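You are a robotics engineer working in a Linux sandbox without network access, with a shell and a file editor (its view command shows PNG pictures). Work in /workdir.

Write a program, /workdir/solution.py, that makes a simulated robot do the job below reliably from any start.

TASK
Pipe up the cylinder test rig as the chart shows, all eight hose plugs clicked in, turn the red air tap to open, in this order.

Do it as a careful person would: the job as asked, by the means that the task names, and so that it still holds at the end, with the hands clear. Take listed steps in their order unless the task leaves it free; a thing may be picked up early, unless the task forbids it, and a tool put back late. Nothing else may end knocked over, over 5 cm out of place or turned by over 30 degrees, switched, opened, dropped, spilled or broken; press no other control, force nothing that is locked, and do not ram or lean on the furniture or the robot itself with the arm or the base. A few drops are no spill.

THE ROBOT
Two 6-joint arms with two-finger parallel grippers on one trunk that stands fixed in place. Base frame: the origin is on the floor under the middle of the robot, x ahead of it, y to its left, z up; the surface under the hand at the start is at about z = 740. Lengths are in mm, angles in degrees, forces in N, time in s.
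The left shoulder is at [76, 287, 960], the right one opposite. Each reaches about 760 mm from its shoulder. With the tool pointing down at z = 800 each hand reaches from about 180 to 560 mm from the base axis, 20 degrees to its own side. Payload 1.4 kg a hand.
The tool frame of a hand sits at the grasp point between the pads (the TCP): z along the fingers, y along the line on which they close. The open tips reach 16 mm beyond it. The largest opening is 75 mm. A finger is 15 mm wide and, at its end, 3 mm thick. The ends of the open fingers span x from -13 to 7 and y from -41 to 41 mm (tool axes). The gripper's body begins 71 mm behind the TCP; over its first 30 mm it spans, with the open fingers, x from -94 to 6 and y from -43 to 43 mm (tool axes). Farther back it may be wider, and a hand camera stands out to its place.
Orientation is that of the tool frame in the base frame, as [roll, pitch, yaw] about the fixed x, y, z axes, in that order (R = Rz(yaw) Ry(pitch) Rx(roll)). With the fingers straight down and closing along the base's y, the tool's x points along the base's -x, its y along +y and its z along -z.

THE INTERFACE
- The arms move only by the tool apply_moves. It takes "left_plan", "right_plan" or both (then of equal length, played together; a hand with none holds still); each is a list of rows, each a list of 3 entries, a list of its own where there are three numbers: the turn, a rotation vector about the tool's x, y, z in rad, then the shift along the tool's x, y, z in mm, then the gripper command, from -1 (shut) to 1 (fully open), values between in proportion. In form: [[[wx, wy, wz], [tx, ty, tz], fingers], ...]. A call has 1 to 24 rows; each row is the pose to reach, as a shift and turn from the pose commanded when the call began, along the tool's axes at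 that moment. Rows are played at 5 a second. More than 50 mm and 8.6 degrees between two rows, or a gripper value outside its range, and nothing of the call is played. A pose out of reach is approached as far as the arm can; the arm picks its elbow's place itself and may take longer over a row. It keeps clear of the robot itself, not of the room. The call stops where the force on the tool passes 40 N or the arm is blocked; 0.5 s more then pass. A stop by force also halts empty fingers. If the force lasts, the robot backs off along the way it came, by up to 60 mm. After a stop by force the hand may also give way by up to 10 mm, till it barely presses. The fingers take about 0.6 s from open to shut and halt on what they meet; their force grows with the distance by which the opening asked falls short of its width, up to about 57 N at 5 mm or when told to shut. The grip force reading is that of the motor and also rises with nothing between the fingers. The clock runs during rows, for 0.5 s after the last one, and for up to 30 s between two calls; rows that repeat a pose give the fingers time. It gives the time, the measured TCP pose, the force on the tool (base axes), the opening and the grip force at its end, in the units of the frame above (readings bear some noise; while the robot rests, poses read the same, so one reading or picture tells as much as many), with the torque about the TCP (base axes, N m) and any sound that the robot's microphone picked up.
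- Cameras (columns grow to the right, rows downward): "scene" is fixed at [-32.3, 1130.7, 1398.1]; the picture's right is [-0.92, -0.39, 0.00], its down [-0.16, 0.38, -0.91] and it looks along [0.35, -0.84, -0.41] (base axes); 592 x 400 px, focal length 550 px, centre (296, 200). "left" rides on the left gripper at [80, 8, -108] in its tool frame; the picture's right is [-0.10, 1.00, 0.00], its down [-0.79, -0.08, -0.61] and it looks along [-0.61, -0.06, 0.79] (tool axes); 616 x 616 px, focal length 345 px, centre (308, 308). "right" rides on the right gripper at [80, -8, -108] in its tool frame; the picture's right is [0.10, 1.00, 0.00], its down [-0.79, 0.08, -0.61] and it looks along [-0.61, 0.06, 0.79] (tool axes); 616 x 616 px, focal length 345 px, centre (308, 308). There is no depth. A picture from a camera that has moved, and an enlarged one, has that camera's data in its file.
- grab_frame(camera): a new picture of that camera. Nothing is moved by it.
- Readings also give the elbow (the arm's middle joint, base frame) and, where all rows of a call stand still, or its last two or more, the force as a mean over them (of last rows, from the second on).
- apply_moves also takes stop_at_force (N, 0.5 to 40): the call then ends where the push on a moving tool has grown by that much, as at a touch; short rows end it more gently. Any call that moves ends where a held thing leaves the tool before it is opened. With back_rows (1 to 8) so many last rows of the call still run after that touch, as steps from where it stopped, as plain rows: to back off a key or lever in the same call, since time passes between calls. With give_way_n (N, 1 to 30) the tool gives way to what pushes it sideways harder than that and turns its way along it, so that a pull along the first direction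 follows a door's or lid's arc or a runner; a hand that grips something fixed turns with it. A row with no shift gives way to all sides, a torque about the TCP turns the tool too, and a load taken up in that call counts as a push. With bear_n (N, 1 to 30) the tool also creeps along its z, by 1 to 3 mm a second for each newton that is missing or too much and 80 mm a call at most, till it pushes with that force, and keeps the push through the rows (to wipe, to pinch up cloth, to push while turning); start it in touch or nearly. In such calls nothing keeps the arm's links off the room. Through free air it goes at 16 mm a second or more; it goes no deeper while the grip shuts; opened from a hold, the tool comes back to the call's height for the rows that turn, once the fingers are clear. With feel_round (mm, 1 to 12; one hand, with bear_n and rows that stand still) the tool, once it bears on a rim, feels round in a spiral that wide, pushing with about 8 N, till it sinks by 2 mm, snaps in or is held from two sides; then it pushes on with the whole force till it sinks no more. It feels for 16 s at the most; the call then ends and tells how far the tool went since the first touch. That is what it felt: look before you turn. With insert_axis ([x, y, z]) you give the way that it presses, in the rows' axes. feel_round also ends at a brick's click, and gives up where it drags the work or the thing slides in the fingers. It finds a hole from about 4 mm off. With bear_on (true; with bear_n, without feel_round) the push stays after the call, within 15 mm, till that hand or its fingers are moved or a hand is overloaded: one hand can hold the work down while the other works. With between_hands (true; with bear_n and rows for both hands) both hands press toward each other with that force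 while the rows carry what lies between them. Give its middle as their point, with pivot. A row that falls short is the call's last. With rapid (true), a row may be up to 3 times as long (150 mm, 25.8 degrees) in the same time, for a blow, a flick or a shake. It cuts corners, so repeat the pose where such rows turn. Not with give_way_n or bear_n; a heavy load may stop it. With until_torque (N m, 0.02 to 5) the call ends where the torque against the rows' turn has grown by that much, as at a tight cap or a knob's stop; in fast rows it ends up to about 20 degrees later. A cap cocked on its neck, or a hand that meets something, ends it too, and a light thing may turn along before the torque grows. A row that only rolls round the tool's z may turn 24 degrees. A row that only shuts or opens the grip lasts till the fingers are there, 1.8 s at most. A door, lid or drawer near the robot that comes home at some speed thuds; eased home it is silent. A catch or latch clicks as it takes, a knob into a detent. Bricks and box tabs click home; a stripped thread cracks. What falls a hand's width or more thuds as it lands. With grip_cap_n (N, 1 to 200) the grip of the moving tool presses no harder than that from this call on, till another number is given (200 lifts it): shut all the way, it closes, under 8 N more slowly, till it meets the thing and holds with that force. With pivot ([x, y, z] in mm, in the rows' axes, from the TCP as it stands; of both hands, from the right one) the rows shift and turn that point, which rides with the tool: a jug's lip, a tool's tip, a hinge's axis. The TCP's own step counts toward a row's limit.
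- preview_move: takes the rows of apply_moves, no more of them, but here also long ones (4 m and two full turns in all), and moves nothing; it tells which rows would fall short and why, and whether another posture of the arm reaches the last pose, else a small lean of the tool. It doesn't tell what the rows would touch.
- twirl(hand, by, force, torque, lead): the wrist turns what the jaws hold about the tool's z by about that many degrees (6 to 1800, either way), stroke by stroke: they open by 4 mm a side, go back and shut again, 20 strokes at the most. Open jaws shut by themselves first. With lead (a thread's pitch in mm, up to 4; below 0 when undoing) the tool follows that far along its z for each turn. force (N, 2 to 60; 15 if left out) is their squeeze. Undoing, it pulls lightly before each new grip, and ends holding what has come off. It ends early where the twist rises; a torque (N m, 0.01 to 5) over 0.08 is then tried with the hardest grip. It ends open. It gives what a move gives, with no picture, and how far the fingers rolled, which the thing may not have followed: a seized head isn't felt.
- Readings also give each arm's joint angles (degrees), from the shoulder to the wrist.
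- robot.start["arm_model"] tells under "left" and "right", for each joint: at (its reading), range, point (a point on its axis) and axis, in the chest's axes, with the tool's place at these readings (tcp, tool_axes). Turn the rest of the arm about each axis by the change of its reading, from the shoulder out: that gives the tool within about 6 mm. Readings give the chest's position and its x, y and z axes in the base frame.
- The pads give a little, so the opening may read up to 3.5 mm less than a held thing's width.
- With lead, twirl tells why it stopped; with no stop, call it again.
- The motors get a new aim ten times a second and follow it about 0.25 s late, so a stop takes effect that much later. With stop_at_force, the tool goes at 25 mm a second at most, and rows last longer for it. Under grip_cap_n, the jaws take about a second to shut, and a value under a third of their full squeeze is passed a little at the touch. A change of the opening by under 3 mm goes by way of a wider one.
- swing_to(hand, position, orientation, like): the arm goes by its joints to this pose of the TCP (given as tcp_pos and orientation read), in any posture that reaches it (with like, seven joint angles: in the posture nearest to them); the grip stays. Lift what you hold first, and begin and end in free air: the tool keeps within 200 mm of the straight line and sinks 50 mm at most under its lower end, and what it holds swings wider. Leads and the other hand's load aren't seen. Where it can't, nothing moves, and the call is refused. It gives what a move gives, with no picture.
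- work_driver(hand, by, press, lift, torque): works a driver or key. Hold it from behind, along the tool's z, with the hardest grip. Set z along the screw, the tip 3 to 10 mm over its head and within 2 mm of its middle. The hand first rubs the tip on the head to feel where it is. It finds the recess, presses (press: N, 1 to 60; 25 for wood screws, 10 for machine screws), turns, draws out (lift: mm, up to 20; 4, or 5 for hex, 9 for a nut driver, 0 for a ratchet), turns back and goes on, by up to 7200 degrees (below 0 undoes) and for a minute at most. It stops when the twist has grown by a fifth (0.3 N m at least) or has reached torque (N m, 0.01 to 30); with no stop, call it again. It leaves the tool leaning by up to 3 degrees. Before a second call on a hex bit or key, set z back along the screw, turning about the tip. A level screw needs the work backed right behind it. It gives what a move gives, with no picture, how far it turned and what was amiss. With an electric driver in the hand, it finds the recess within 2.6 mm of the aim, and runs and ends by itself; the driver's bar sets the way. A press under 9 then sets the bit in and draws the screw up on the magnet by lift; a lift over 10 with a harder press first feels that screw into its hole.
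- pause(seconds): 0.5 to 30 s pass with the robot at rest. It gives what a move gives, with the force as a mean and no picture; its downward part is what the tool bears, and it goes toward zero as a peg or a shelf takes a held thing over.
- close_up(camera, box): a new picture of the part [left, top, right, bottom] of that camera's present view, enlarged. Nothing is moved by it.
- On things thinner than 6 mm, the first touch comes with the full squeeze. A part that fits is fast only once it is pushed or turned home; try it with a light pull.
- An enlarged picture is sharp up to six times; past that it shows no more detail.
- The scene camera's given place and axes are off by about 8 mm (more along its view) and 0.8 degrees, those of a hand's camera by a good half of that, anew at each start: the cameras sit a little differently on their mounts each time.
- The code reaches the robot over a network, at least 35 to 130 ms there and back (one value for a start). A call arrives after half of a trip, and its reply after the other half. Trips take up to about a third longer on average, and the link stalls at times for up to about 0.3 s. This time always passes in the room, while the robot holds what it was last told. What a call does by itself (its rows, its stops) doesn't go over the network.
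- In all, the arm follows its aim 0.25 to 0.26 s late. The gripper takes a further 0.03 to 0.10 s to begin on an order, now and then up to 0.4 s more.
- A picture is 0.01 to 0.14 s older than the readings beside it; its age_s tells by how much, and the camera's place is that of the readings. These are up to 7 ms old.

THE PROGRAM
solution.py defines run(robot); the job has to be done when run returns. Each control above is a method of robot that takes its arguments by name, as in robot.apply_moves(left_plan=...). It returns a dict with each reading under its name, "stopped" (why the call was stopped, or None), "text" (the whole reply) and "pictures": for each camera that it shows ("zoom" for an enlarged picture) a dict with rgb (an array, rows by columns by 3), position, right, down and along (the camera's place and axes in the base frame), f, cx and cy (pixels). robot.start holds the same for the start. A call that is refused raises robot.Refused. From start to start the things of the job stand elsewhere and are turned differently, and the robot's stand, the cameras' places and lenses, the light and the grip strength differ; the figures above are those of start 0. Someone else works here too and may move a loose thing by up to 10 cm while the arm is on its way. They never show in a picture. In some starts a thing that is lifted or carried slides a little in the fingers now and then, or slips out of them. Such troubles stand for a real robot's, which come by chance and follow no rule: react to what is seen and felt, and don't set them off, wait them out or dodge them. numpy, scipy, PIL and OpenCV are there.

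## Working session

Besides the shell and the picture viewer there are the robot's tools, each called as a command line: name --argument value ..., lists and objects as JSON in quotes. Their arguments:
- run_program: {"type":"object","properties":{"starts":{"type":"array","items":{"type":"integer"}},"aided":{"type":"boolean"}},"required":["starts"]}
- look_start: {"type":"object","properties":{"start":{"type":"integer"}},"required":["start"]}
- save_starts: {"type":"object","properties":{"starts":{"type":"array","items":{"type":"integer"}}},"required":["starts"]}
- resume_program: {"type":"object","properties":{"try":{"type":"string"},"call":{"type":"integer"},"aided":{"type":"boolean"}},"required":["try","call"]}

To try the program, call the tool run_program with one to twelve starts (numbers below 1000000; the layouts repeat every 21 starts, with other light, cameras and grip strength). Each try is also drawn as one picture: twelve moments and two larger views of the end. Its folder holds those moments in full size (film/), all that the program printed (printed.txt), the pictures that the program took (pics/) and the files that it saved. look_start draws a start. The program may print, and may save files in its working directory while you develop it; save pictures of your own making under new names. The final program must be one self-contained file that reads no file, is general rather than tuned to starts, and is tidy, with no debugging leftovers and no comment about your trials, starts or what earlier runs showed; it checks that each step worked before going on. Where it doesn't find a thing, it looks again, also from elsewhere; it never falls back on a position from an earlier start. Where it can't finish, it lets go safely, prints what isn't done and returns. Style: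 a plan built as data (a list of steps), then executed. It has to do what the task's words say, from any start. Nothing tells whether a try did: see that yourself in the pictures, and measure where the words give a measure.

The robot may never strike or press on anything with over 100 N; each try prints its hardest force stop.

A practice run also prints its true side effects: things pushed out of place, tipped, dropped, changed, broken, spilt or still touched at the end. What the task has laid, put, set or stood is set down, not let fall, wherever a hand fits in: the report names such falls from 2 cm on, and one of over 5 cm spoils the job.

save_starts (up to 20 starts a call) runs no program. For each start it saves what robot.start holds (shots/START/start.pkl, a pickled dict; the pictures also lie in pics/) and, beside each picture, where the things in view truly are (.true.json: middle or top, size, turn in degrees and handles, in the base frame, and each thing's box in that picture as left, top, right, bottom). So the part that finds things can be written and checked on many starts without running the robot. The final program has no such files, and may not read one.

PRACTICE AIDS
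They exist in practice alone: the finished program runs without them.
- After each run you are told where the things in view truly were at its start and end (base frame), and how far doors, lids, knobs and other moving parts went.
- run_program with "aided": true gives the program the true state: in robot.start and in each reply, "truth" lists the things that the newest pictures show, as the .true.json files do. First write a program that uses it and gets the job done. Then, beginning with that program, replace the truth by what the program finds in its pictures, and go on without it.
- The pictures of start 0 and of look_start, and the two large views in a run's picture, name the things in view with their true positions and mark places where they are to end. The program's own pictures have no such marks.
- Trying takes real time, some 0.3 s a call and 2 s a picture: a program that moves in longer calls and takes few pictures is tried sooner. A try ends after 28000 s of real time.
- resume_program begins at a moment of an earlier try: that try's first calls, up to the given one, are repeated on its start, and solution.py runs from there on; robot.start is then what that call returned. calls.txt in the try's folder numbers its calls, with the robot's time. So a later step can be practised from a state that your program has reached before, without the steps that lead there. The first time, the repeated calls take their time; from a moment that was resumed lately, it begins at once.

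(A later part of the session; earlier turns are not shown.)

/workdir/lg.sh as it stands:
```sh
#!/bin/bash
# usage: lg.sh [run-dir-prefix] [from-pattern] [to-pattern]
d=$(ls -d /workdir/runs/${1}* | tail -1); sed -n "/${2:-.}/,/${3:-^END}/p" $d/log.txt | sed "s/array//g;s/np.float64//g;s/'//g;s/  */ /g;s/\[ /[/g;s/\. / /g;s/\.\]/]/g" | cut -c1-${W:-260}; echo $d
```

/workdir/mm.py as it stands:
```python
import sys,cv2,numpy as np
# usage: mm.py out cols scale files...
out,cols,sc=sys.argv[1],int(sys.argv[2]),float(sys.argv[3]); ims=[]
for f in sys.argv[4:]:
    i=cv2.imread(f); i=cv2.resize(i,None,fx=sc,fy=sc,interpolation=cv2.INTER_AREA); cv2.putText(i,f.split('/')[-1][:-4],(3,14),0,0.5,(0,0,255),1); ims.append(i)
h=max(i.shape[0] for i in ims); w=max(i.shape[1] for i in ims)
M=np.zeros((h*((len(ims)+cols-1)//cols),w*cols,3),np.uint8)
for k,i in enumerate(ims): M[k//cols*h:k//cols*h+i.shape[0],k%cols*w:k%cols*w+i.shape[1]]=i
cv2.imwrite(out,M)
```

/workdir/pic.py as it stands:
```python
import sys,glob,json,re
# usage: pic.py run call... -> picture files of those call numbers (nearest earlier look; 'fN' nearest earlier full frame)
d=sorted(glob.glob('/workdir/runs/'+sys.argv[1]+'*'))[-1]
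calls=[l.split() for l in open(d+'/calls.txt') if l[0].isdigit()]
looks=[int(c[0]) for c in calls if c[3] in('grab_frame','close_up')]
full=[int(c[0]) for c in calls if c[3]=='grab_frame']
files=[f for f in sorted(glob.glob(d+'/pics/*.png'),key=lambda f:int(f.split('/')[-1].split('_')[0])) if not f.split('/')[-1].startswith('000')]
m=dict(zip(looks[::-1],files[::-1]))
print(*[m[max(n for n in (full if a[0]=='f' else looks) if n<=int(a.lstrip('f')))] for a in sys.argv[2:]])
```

run_program --starts '[9,10,14,15,16,19]' --aided true

```text
start 9: the program ran to its end; ended at 4697 s after 2454 calls; force stops 0; side effects: none; picture: runs/031_start9/film.png
truly, at the start (base frame, mm): yellow air hose middle [478.0, 391.0, 744.0]; yellow hose plug middle [385.0, 411.0, 748.0], turned 94.0 degrees; yellow hose plug middle [389.0, 357.0, 748.0], turned 94.0 degrees; blue air hose middle [344.0, 247.0, 744.0]; blue hose plug middle [265.0, 292.0, 748.0], turned 70.0 degrees; blue hose plug middle [247.0, 242.0, 748.0], turned 70.0 degrees; yellow air hose middle [349.0, -120.0, 744.0]; yellow hose plug middle [250.0, -119.0, 748.0], turned 116.0 degrees; yellow hose plug middle [273.0, -167.0, 748.0], turned 116.0 degrees; blue air hose middle [379.0, -280.0, 744.0]; blue hose plug middle [293.0, -239.0, 748.0], turned 81.0 degrees; blue hose plug middle [285.0, -292.0, 748.0], turned 81.0 degrees; red air tap middle [466.0, -55.0, 796.0], turned to 0.0 degrees (shut 0.0, open -90.0); piping chart middle [641.0, 90.0, 873.0], turned -91.0 degrees; valve bonnet middle [281.0, -422.0, 767.0], turned 90.0 degrees; valve bonnet middle [344.0, -419.0, 767.0], turned 85.0 degrees
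truly, at the end (base frame, mm): yellow air hose middle [431.0, 379.0, 744.0]; yellow hose plug middle [334.0, 408.0, 748.0], turned 90.0 degrees; yellow hose plug middle [347.0, 328.0, 748.0], turned 101.0 degrees; blue air hose middle [403.0, 185.0, 751.0]; blue hose plug middle [281.0, 219.0, 749.0], turned 82.0 degrees; blue hose plug middle [414.0, 56.0, 758.0], turned 169.0 degrees; yellow air hose middle [349.0, -120.0, 744.0]; yellow hose plug middle [250.0, -119.0, 748.0], turned 116.0 degrees; yellow hose plug middle [273.0, -167.0, 748.0], turned 116.0 degrees; blue air hose middle [379.0, -280.0, 744.0]; blue hose plug middle [293.0, -239.0, 748.0], turned 81.0 degrees; blue hose plug middle [285.0, -292.0, 748.0], turned 81.0 degrees; red air tap middle [466.0, -55.0, 796.0], turned to 0.0 degrees (shut 0.0, open -90.0); valve bonnet middle [281.0, -422.0, 767.0], turned 90.0 degrees; valve bonnet middle [344.0, -419.0, 767.0], turned 85.0 degrees; valve body middle [280.0, -487.0, 764.0], turned -83.0 degrees
truly, parts that move: red air tap turns from 0 (shut) to -90 (open) degrees: 0 at the start, 0 to 0 on the way, 0 at the end
blue hose into A: the blue plug has turned in the fingers
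blue hose into A: the yellow plug has slipped out of the fingers
blue hose into A: the blue hose can't be gripped for plugging in
blue hose into A: the blue hose can't be gripped for plugging in
blue hose into A: the blue hose can't be gripped for plugging in
blue hose into A: the blue hose can't be gripped for plugging in
blue hose into A: the blue hose can't be gripped for plugging in
blue hose into A: the yellow plug has slipped out of the fingers
blue hose into A: the yellow plug has slipped out of the fingers
blue hose into A: the blue hose can't be gripped for plugging in
blue hose into A: stopped in row 5 (left hand): the held thing left the tool; the commanded pose is now the measured one
blue hose into A: the blue hose can't be gripped for plugging in
Not done: blue hose into A; blue hose into 2; yellow hose into B; yellow hose into 1; make room; find the rig; yellow hose into D; yellow hose into 3; blue hose into C; blue hose into 4; check the plugs; open the air tap; take the hand clear

start 10: the program ran to its end; ended at 535 s after 341 calls; force stops 0; side effects: none; picture: runs/031_start10/film.png
truly, at the start (base frame, mm): yellow air hose middle [523.0, 259.0, 744.0]; yellow hose plug middle [429.0, 278.0, 748.0], turned 95.0 degrees; yellow hose plug middle [434.0, 224.0, 748.0], turned 95.0 degrees; blue air hose middle [430.0, 164.0, 744.0]; blue hose plug middle [341.0, 197.0, 748.0], turned 86.0 degrees; blue hose plug middle [337.0, 144.0, 748.0], turned 86.0 degrees; yellow air hose middle [385.0, -246.0, 744.0]; yellow hose plug middle [291.0, -228.0, 748.0], turned 96.0 degrees; yellow hose plug middle [297.0, -281.0, 748.0], turned 95.0 degrees; blue air hose middle [515.0, -419.0, 744.0]; blue hose plug middle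 [452.0, -348.0, 748.0], turned 56.0 degrees; blue hose plug middle [422.0, -393.0, 748.0], turned 56.0 degrees; red air tap middle [516.0, -155.0, 796.0], turned to 0.0 degrees (shut 0.0, open -90.0); blue t-shirt middle [268.0, 553.0, 766.0], its own corners (two of the hem, then the upper outer ends) [[379.0, 500.0, 742.0], [258.0, 477.0, 742.0], [361.0, 623.0, 751.0], [355.0, 425.0, 741.0]], the middle of its top edge [167.0, 519.0, 743.0], 17% lying open; valve bonnet middle [331.0, -522.0, 767.0], turned 90.0 degrees; valve bonnet middle [394.0, -520.0, 767.0], turned 85.0 degrees
truly, at the end (base frame, mm): yellow air hose middle [489.0, 24.0, 895.0]; yellow hose plug middle [519.0, 70.0, 806.0], turned 26.0 degrees; yellow hose plug middle [444.0, -15.0, 806.0], turned 127.0 degrees; blue air hose middle [489.0, 48.0, 894.0]; blue hose plug middle [444.0, 75.0, 806.0], turned 26.0 degrees; blue hose plug middle [519.0, 20.0, 806.0], turned 96.0 degrees; yellow air hose middle [445.0, -43.0, 892.0]; yellow hose plug middle [369.0, -65.0, 806.0], turned 147.0 degrees; yellow hose plug middle [519.0, -30.0, 806.0], turned 159.0 degrees; blue air hose middle [444.0, -111.0, 890.0]; blue hose plug middle [370.0, -155.0, 806.0], turned 160.0 degrees; blue hose plug middle [519.0, -80.0, 806.0], turned 179.0 degrees; red air tap middle [519.0, -152.0, 796.0], turned to -90.0 degrees (shut 0.0, open -90.0); valve bonnet middle [331.0, -522.0, 767.0], turned 90.0 degrees; valve bonnet middle [394.0, -520.0, 767.0], turned 85.0 degrees; blue t-shirt middle [268.0, 553.0, 766.0], its own corners (two of the hem, then the upper outer ends) [[379.0, 500.0, 742.0], [258.0, 477.0, 742.0], [361.0, 623.0, 751.0], [355.0, 425.0, 741.0]], the middle of its top edge [167.0,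 519.0, 743.0], 17% lying open
truly, parts that move: red air tap turns from 0 (shut) to -90 (open) degrees: 0 at the start, -90 to 0 on the way, -90 at the end
The rig is piped up and the tap is open.

start 14: the program ran to its end; ended at 536 s after 357 calls; force stops 0; side effects: none; picture: runs/031_start14/film.png
truly, at the start (base frame, mm): yellow air hose middle [392.0, 362.0, 744.0]; yellow hose plug middle [300.0, 388.0, 748.0], turned 91.0 degrees; yellow hose plug middle [301.0, 334.0, 748.0], turned 91.0 degrees; blue air hose middle [531.0, 269.0, 744.0]; blue hose plug middle [445.0, 311.0, 748.0], turned 80.0 degrees; blue hose plug middle [436.0, 258.0, 748.0], turned 80.0 degrees; yellow air hose middle [405.0, -158.0, 744.0]; yellow hose plug middle [311.0, -141.0, 748.0], turned 96.0 degrees; yellow hose plug middle [317.0, -194.0, 748.0], turned 96.0 degrees; blue air hose middle [568.0, -262.0, 744.0]; blue hose plug middle [480.0, -226.0, 748.0], turned 84.0 degrees; blue hose plug middle [474.0, -279.0, 748.0], turned 84.0 degrees; red air tap middle [516.0, -55.0, 796.0], turned to 0.0 degrees (shut 0.0, open -90.0)
truly, at the end (base frame, mm): yellow air hose middle [490.0, 124.0, 895.0]; yellow hose plug middle [519.0, 170.0, 806.0], turned 27.0 degrees; yellow hose plug middle [444.0, 85.0, 806.0], turned 132.0 degrees; blue air hose middle [489.0, 147.0, 894.0]; blue hose plug middle [445.0, 175.0, 806.0], turned 27.0 degrees; blue hose plug middle [519.0, 120.0, 806.0], turned 94.0 degrees; yellow air hose middle [444.0, 57.0, 892.0]; yellow hose plug middle [369.0, 35.0, 806.0], turned 148.0 degrees; yellow hose plug middle [519.0, 70.0, 806.0], turned 157.0 degrees; blue air hose middle [444.0, -11.0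, 890.0]; blue hose plug middle [369.0, -55.0, 806.0], turned 159.0 degrees; blue hose plug middle [519.0, 20.0, 806.0], turned -178.0 degrees; red air tap middle [519.0, -52.0, 796.0], turned to -90.0 degrees (shut 0.0, open -90.0); valve bonnet middle [331.0, -422.0, 767.0], turned 90.0 degrees; valve bonnet middle [394.0, -420.0, 767.0], turned 85.0 degrees; valve body middle [330.0, -487.0, 764.0], turned -83.0 degrees
truly, parts that move: red air tap turns from 0 (shut) to -90 (open) degrees: 0 at the start, -90 to 0 on the way, -90 at the end
The rig is piped up and the tap is open.

start 15: the program ran to its end; ended at 683 s after 430 calls; force stops 0; side effects: none; picture: runs/031_start15/film.png
truly, at the start (base frame, mm): yellow air hose middle [553.0, 347.0, 744.0]; yellow hose plug middle [468.0, 390.0, 748.0], turned 80.0 degrees; yellow hose plug middle [458.0, 337.0, 748.0], turned 79.0 degrees; blue air hose middle [457.0, 277.0, 744.0]; blue hose plug middle [362.0, 283.0, 748.0], turned 103.0 degrees; blue hose plug middle [374.0, 230.0, 748.0], turned 103.0 degrees; yellow air hose middle [564.0, -199.0, 744.0]; yellow hose plug middle [490.0, -138.0, 748.0], turned 67.0 degrees; yellow hose plug middle [469.0, -187.0, 748.0], turned 66.0 degrees; blue air hose middle [556.0, -314.0, 744.0]; blue hose plug middle [479.0, -257.0, 748.0], turned 70.0 degrees; blue hose plug middle [460.0, -308.0, 748.0], turned 69.0 degrees; red air tap middle [566.0, -55.0, 796.0], turned to 0.0 degrees (shut 0.0, open -90.0); valve bonnet middle [381.0, -422.0, 767.0], turned 90.0 degrees; valve bonnet middle [444.0, -420.0, 767.0], turned 85.0 degrees; valve bonnet middle [504.0, -422.0, 767.0], turned 91.0 degrees
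truly, at the end (base frame, mm): yellow air hose middle [540.0, 124.0, 895.0]; yellow hose plug middle [569.0, 170.0, 806.0], turned 25.0 degrees; yellow hose plug middle [494.0, 85.0, 806.0], turned 133.0 degrees; blue air hose middle [539.0, 148.0, 894.0]; blue hose plug middle [494.0, 175.0, 806.0], turned 26.0 degrees; blue hose plug middle [569.0, 120.0, 806.0], turned 93.0 degrees; yellow air hose middle [495.0, 58.0, 892.0]; yellow hose plug middle [420.0, 35.0, 807.0], turned 149.0 degrees; yellow hose plug middle [569.0, 70.0, 806.0], turned 159.0 degrees; blue air hose middle [494.0, -12.0, 890.0]; blue hose plug middle [419.0, -55.0, 806.0], turned 160.0 degrees; blue hose plug middle [569.0, 20.0, 806.0], turned -179.0 degrees; red air tap middle [569.0, -52.0, 796.0], turned to -90.0 degrees (shut 0.0, open -90.0); valve bonnet middle [381.0, -422.0, 767.0], turned 90.0 degrees; valve body middle [380.0, -487.0, 764.0], turned -83.0 degrees; valve bonnet middle [444.0, -420.0, 767.0], turned 85.0 degrees
truly, parts that move: red air tap turns from 0 (shut) to -90 (open) degrees: 0 at the start, -90 to 0 on the way, -90 at the end
The rig is piped up and the tap is open.

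start 16: the program ran to its end; ended at 580 s after 379 calls; force stops 0; side effects: none; picture: runs/031_start16/film.png
truly, at the start (base frame, mm): yellow air hose middle [427.0, 312.0, 744.0]; yellow hose plug middle [334.0, 334.0, 748.0], turned 93.0 degrees; yellow hose plug middle [337.0, 280.0, 748.0], turned 93.0 degrees; blue air hose middle [565.0, 285.0, 744.0]; blue hose plug middle [471.0, 268.0, 748.0], turned 117.0 degrees; blue hose plug middle [496.0, 220.0, 748.0], turned 117.0 degrees; yellow air hose middle [528.0, -215.0, 744.0]; yellow hose plug middle [438.0, -182.0, 748.0], turned 86.0 degrees; yellow hose plug middle [434.0, -236.0, 748.0], turned 86.0 degrees; blue air hose middle [481.0, -291.0, 744.0]; blue hose plug middle [386.0, -286.0, 748.0], turned 103.0 degrees; blue hose plug middle [398.0, -338.0, 748.0], turned 103.0 degrees; red air tap middle [566.0, -105.0, 796.0], turned to 0.0 degrees (shut 0.0, open -90.0); valve bonnet middle [381.0, -472.0, 767.0], turned 90.0 degrees; valve bonnet middle [444.0, -470.0, 767.0], turned 85.0 degrees
truly, at the end (base frame, mm): yellow air hose middle [539.0, 74.0, 895.0]; yellow hose plug middle [569.0, 120.0, 806.0], turned 27.0 degrees; yellow hose plug middle [494.0, 35.0, 806.0], turned 132.0 degrees; blue air hose middle [538.0, 98.0, 894.0]; blue hose plug middle [494.0, 125.0, 806.0], turned 25.0 degrees; blue hose plug middle [569.0, 70.0, 806.0], turned 100.0 degrees; yellow air hose middle [494.0, 8.0, 892.0]; yellow hose plug middle [419.0, -15.0, 806.0], turned 149.0 degrees; yellow hose plug middle [569.0, 20.0, 806.0], turned 169.0 degrees; blue air hose middle [494.0, -62.0, 890.0]; blue hose plug middle [419.0, -105.0, 806.0], turned 160.0 degrees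; blue hose plug middle [569.0, -30.0, 806.0], turned 178.0 degrees; red air tap middle [569.0, -102.0, 796.0], turned to -90.0 degrees (shut 0.0, open -90.0); valve bonnet middle [381.0, -472.0, 767.0], turned 90.0 degrees; valve bonnet middle [444.0, -470.0, 767.0], turned 85.0 degrees; valve body middle [380.0, -537.0, 764.0], turned -83.0 degrees
truly, parts that move: red air tap turns from 0 (shut) to -90 (open) degrees: 0 at the start, -90 to 0 on the way, -90 at the end
The rig is piped up and the tap is open.

start 19: the program ran to its end; ended at 563 s after 359 calls; force stops 0; side effects: none; picture: runs/031_start19/film.png
truly, at the start (base frame, mm): yellow air hose middle [494.0, 320.0, 744.0]; yellow hose plug middle [401.0, 343.0, 748.0], turned 93.0 degrees; yellow hose plug middle [403.0, 289.0, 748.0], turned 93.0 degrees; blue air hose middle [470.0, 204.0, 744.0]; blue hose plug middle [385.0, 247.0, 748.0], turned 80.0 degrees; blue hose plug middle [376.0, 194.0, 748.0], turned 80.0 degrees; yellow air hose middle [523.0, -172.0, 744.0]; yellow hose plug middle [424.0, -185.0, 748.0], turned 126.0 degrees; yellow hose plug middle [456.0, -228.0, 748.0], turned 126.0 degrees; blue air hose middle [454.0, -287.0, 744.0]; blue hose plug middle [364.0, -318.0, 748.0], turned 125.0 degrees; blue hose plug middle [395.0, -362.0, 748.0], turned 125.0 degrees; red air tap middle [516.0, -105.0, 796.0], turned to 0.0 degrees (shut 0.0, open -90.0)
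truly, at the end (base frame, mm): yellow air hose middle [490.0, 74.0, 895.0]; yellow hose plug middle [519.0, 120.0, 806.0], turned 27.0 degrees; yellow hose plug middle [444.0, 35.0, 806.0], turned 132.0 degrees; blue air hose middle [489.0, 99.0, 894.0]; blue hose plug middle [444.0, 125.0, 806.0], turned 26.0 degrees; blue hose plug middle [519.0, 70.0, 806.0], turned 109.0 degrees; yellow air hose middle [455.0, -1.0, 890.0]; yellow hose plug middle [369.0, -14.0, 807.0], turned 146.0 degrees; yellow hose plug middle [519.0, 20.0, 806.0], turned 145.0 degrees; blue air hose middle [445.0, -61.0, 891.0]; blue hose plug middle [370.0, -104.0, 807.0], turned 161.0 degrees; blue hose plug middle [519.0, -30.0, 806.0], turned 178.0 degrees; red air tap middle [519.0, -102.0, 796.0], turned to -90.0 degrees (shut 0.0, open -90.0); valve bonnet middle [331.0, -472.0, 767.0], turned 90.0 degrees; valve bonnet middle [394.0, -469.0, 767.0], turned 85.0 degrees; valve body middle [330.0, -537.0, 764.0], turned -83.0 degrees
truly, parts that move: red air tap turns from 0 (shut) to -90 (open) degrees: 0 at the start, -90 to 0 on the way, -90 at the end
The rig is piped up and the tap is open.
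```

```bash
cd /workdir; W=250 ./lg.sh 031_start9 'STEP blue hose into A' | grep -v -E '^ travel|settle|heard' | head -90
```

```text
STEP blue hose into A left #11 t18
 survey #15 open True covered False False [[-206 348.2 748.8] az-19 t90 s0.84 d[-2 1.2 0.8] Ty70t90, [-223.8 297.4 748.2] az-19 t89 s0.84 d[-1.8 0.4 0.2] Ty70t90] other [([-79., 467]), ([-75., 413])]
 loose #19 agree 16 [[-206.7 348.9 749.9] az-19 t90 s0.89 d[-2.7 1.9 1.9] Ty70t90]
 took #23 t41 [-198.3 348.3 789.5][-19 -27 0] F[-2 -0 -1] op13.0 [-2.1 -0 10.5] a62.8 b0.0
 heldfit [[-3.6 0.1 17.4] a105.7 b0.7 s0.61 [0.71, 0.74]]
 held #29 t51 [-98.6 227.9 839 ][-65 63 0] F[0 1 1] op13.0 [-3.6 0.1 17.4] a105.7 b0.7 | [-92.6 215.2 831 ] az-64 t43 s0.61 d[-0.6 -0.8 -0 ] Ty29t43
PRINT blue hose into A: the blue plug has turned in the fingers
 let_go at #29 t51 [-98.6 227.9 839 ][-65 63 0] F[0 1 1] op13.0 grip -1.0 missed []
 released #35 t66 [-175.9 338.5 824.6][-19 -28 0] F[1 0 -2] op26.6
 survey #48 open False covered False False [[-189.7 274.4 748.5] az-8 t92 s0.83 d[-1.7 0.4 -0.5] Ty82t93] other [([-75., 413]), ([-80., 467])]
 no grip
 loose #52 agree 0 [[-84.5 466.9 750.4] az4 t90 s0.84 d[-0.5 0.9 2.4] Ty94t90]
 took #58 t114 [-81.1 467.2 789.4][4 -15 -0] F[-0 0 -1] op13.0 [-1.7 -0 11.7] a75.0 b0.0
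 released #66 t126 [-111.6 465.8 829 ][-0 -15 0] F[-2 -1 -2] op27.0
 laid
 survey #79 open False covered False False [[-188.7 274.5 748.6] az-8 t91 s0.85 d[-0.7 0.5 -0.4] Ty82t93] other [([-121., 392]), ([-130., 464])]
 no grip
 loose #83 agree 50 [[-128.3 391.3 749.5] az6 t90 s0.87 d[-1.3 0.3 1.5] Ty96t90]
 took #88 t175 [-122.6 392 789.5][6 -15 0] F[0 0 -1] op13.0 [-0.9 0 11.7] a75.2 b0.0
 released #96 t187 [-111.3 384 826.8][0 -15 0] F[-3 1 -1] op27.0
 laid
 survey #109 open False covered False False [[-188 273.7 748.5] az-7 t91 s0.85 d[0 -0.3 -0.5] Ty82t93] other [([-119., 463]), ([-129., 383])]
 no grip
 loose #113 agree 85 [[-133.9 384.1 749.2] az1 t90 s0.86 d[-0.9 0.1 1.2] Ty91t90]
PRINT blue hose into A: the yellow plug has slipped out of the fingers
 let_go at #117 t236 [-128.2 384.4 790.6][0 -15 -0] F[-0 -0 -2] op0.0 grip -1.0 missed []
 # 118 apply_moves STOP: stopped in row 1 (left hand): the held thing left the tool; the commanded pose is now the measured one {}
 released #121 t241 [-116 384.2 859.2][0 -15 0] F[-1 0 -2] op27.0
 survey #134 open False covered False False [[-188.2 273.9 748.5] az-7 t91 s0.83 d[-0.2 -0.1 -0.5] Ty82t93] other [([-117., 463]), ([-128., 388])]
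 no grip
 loose #138 agree 92 [[-132.3 388.8 749.2] az-3 t90 s0.87 d[-1.3 0.8 1.2] Ty87t90]
 took #144 t289 [-130 388 789.5][-3 -16 -0] F[-1 -0 -3] op13.0 [-1.2 0 11.9] a75.3 b0.0
 released #152 t301 [-112.7 384.6 826.8][-0 -15 -0] F[-1 1 -1] op27.0
 laid
 survey #165 open False covered False False [[-188.5 274.3 748.4] az-7 t91 s0.84 d[-0.5 0.3 -0.6] Ty82t93] other [([-112., 465]), ([-126., 385])]
 no grip
 loose #169 agree 90 [[-132.9 385.4 749 ] az0 t90 s0.88 d[-0.9 0.4 1 ] Ty90t90]
 took #176 t350 [-127.4 386 791.1][0 -14 0] F[-0 0 -1] op13.0 [-2.4 -0 12.5] a75.0 b-0.0
 released #184 t361 [-112.4 384.5 829.7][0 -15 -0] F[-0 0 -2] op27.0
 laid
 survey #197 open False covered False False [[-188.5 273.7 748.7] az-7 t90 s0.84 d[-0.5 -0.3 -0.3] Ty82t93] other [([-116., 468]), ([-130., 384])]
 no grip
 loose #201 agree 38 [[-121.7 469.8 749.4] az-12 t90 s0.87 d[-0.7 0.8 1.4] Ty78t90]
 took #208 t404 [-117.6 468.4 790.6][-12 -15 -0] F[-0 -1 -2] op13.0 [-1.5 -0 11.1] a75.2 b0.0
 released #216 t416 [-109.5 465.3 828.1][0 -15 0] F[6 2 -1] op27.0
 laid
 survey #229 open False covered False False [[-188.8 274.4 748.2] az-8 t91 s0.85 d[-0.8 0.4 -0.8] Ty82t93] other [([-120., 385]), ([-130., 463])]
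 no grip
 loose #233 agree 0 [[-133.9 463.6 749.7] az-0 t90 s0.86 d[-0.9 0.6 1.7] Ty90t90]
 took #239 t460 [-129.1 463.9 788.7][0 -14 -0] F[0 -1 -2] op13.0 [-1.6 -0 10.7] a75.1 b-0.0
 released #247 t472 [-108.8 465.6 827.1][-0 -15 0] F[1 0 -1] op27.0
 laid
 survey #260 open False covered False False [[-188.2 273.6 748.2] az-8 t90 s0.83 d[-0.2 -0.4 -0.8] Ty82t93] other [([-116., 383]), ([-130., 462])]
 no grip
 loose #264 agree 37 [[-122.9 382.7 749.4] az12 t90 s0.85 d[-0.9 0.7 1.4] Ty102t90]
 took #269 t518 [-118.5 384.4 788.3][12 -15 -0] F[-1 -0 -2] op13.0 [-2.3 -0 11.3] a74.9 b0.0
 released #277 t529 [-110.8 385 828.2][-0 -15 0] F[0 1 -2] op27.0
 laid
 survey #290 open False covered False False [[-187.7 273.9 747.9] az-7 t90 s0.83 d[0.3 -0.1 -1.1] Ty82t93] other [([-117., 461]), ([-128., 386])]
 no grip
 loose #294 agree 88 [[-133.2 386 749.5] az-0 t90 s0.88 d[-1.2 1 1.5] Ty90t90]
 took #299 t576 [-126.8 386.9 789.6][-0 -15 -0] F[0 1 -2] op13.0 [-0.8 -0 12.2] a75.1 b0.0
 released #307 t588 [-111.6 384.5 828.5][0 -15 -0] F[-0 0 -2] op27.0
 laid
 survey #320 open False covered False False [[-189.3 273.7 748.3] az-8 t92 s0.84 d[-1.3 -0.3 -0.7] Ty82t93] other [([-116., 463]), ([-130., 385])]
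 no grip
 no grip
 loose #324 agree 34 [[-122 464.9 749.7] az-10 t90 s0.85 d[0 0.9 1.7] Ty80t90]
 took #329 t629 [-117.2 462.7 789.9][-10 -15 0] F[1 -0 -2] op13.0 [-1.7 0 11 ] a75.0 b-0.0
 released #337 t641 [-110.6 464.1 826.3][-0 -15 0] F[1 0 -1] op27.0
 laid
 survey #350 open False covered False False [[-189.3 274.3 748.4] az-8 t91 s0.85 d[-1.3 0.3 -0.6] Ty82t93] other [([-118., 382]), ([-131., 462])]
 no grip
 no grip
 loose #354 agree 0 [[-136.4 463.3 749.9] az0 t90 s0.86 d[-1.4 0.3 1.9] Ty90t90]
 took #360 t687 [-131.5 464 790.6][0 -15 -0] F[1 -0 -3] op13.0 [-2 -0 12.9] a75.1 b-0.0
 released #368 t699 [-108.8 464.8 830 ][-1 -15 0] F[2 0 -2] op27.0
 laid
PRINT blue hose into A: the blue hose cant be gripped for plugging in
 let_go at #368 t699 [-108.8 464.8 830 ][-1 -15 0] F[2 0 -2] op27.0 grip -0.28 missed []
 survey #382 open False covered False False [[-187.5 274.2 748.5] az-8 t91 s0.84 d[0.5 0.2 -0.5] Ty82t93] other [([-113., 381]), ([-128., 463])]
 no grip
 loose #386 agree 41 [[-120 380.5 749.5] az13 t90 s0.85 d[-1 0.5 1.5] Ty103t90]
 took #394 t748 [-116.8 381.7 792 ][13 -15 0] F[-1 1 -2] op13.0 [-2.7 0 10.5] a74.8 b-0.0
 released #402 t759 [-114 385.1 824.6][0 -16 0] F[-0 1 -2] op27.0
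 laid
 survey #415 open False covered False False [[-188.2 274.4 749 ] az-7 t92 s0.86 d[-0.2 0.4 -0 ] Ty82t93] other [([-118., 462]), ([-130., 385])]
 no grip
 loose #419 agree 26 [[-123.9 464.4 749.7] az-9 t90 s0.87 d[-0.9 1.4 1.7] Ty81t90]
 took #426 t805 [-118.6 463.5 789.1][-9 -15 -0] F[1 1 -3] op13.0 [-0.8 -0 12 ] a74.9 b-0.0
```

```bash
cd /workdir && python3 mm.py view/a.png 4 0.6 $(python3 pic.py 031_start9 28 29 37 39 41 43 45 47) && ls runs/031_start9/film | head -20
```

```text
00_0s.png
01_85s.png
02_245s.png
03_476s.png
04_824s.png
05_1129s.png
06_1714s.png
07_2350s.png
08_2890s.png
09_3376s.png
10_4148s.png
11_4697s.png
```

View /workdir/view/a.png

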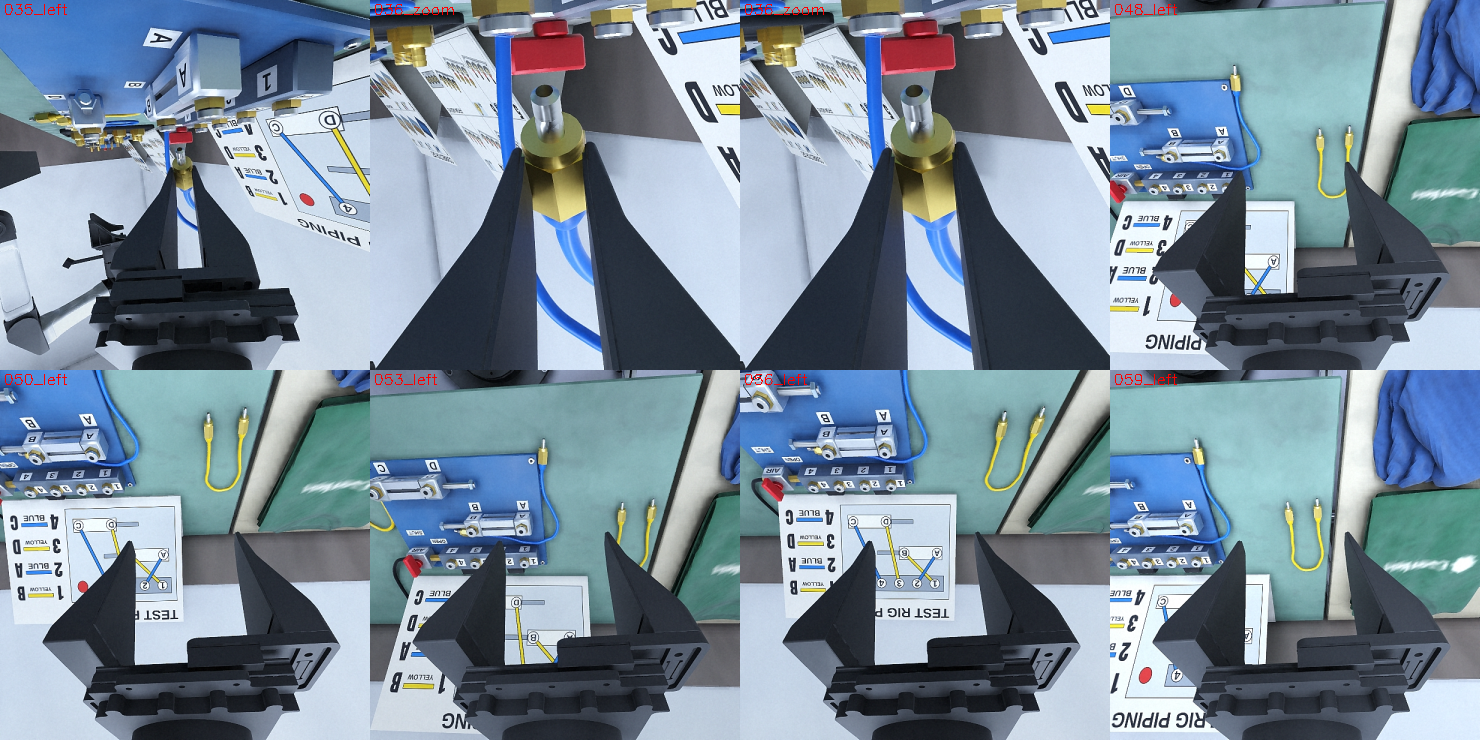

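```bash
cd /workdir && grep -h -A1 -E "PRINT.*(slipped|left the tool)" runs/031_start9/log.txt | cut -c1-200; grep -c took runs/031_start9/log.txt; grep -h -B2 -E "PRINT.*(slipped|left the tool)" runs/02[0-9]*/log.txt runs/01[5-9]*/log.txt | cut -c1-200; cat dev/ed.py; ls -la --time-style=full-iso runs/031_*/film.png | awk '{print $7,$9}'
```

```text
PRINT blue hose into A: the yellow plug has slipped out of the fingers
 let_go at #117 t236 [-128.2  384.4  790.6][  0. -15.  -0.] F[-0. -0. -2.] op0.0 grip -1.0 missed []
--
PRINT blue hose into A: the yellow plug has slipped out of the fingers
 let_go at #1493 t2781 [-115.4  465.2  790.2][-11. -15.  -0.] F[-0.  1. -2.] op0.0 grip -1.0 missed []
--
PRINT blue hose into A: the yellow plug has slipped out of the fingers
 let_go at #1738 t3271 [-130.6  465.6  792.8][ -0. -15.  -0.] F[-0. -0. -1.] op0.0 grip -1.0 missed []
--
PRINT blue hose into A: stopped in row 5 (left hand): the held thing left the tool; the commanded pose is now the measured one
 let_go at #2196 t4172 [-117.4  381.2  849.2][ 13. -15.   0.] F[ 0. -1. -0.] op0.0 grip -1.0 missed []
76
 took #248 t366 [ -98.5 -199.1  792.8][-11. -27.  -0.] F[ 0. -1. -1.] op12.9 [-5.1  0.  12.6] a62.3 b0.0
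   # 250 apply_moves STOP: stopped in row 2 (right hand): the held thing left the tool; the commanded pose is now the measured one {}
PRINT blue hose into C: stopped in row 2 (right hand): the held thing left the tool; the commanded pose is now the measured one
--
 took #222 t347 [-215.8 -151.8  781.8][-21. -26.   0.] F[ 1. -0. -2.] op11.9 [-4.  -0.  14.2] a62.8 b0.0
   # 224 apply_moves STOP: stopped in row 4 (right hand): the held thing left the tool; the commanded pose is now the measured one {'heard': 'thud'}
PRINT yellow hose into D: stopped in row 4 (right hand): the held thing left the tool; the commanded pose is now the measured one
--
 took #366 t572 [-212.5 -104.1  789.1][ 18. -31.  -0.] F[ 3.  2. -2.] op15.5 [ 1.3  0.  14.8] a67.5 b-0.0
   # 367 apply_moves STOP: stopped in row 3 (right hand): the held thing left the tool; the commanded pose is now the measured one {}
PRINT yellow hose into D: stopped in row 3 (right hand): the held thing left the tool; the commanded pose is now the measured one
--
 took #197 t295 [-239.2  -46.7  792.5][-25.   8.  -0.] F[-0.  0. -2.] op0.0 [-9.7  0.  15.3] a94.9 b0.0
   # 198 apply_moves STOP: stopped in row 2 (right hand): the held thing left the tool; the commanded pose is now the measured one {}
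PRINT yellow hose into D: stopped in row 2 (right hand): the held thing left the tool; the commanded pose is now the measured one
def sub(f,a,b,n=1):
    f='/workdir/'+f; s=open(f).read(); assert s.count(a)>=1,(f,a); open(f,'w').write(s.replace(a,b) if n==0 else s.replace(a,b,n))
00:00:00.000000000 runs/031_start10/film.png
00:00:00.000000000 runs/031_start14/film.png
00:00:00.000000000 runs/031_start15/film.png
00:00:00.000000000 runs/031_start16/film.png
00:00:00.000000000 runs/031_start19/film.png
00:00:00.000000000 runs/031_start9/film.png
```

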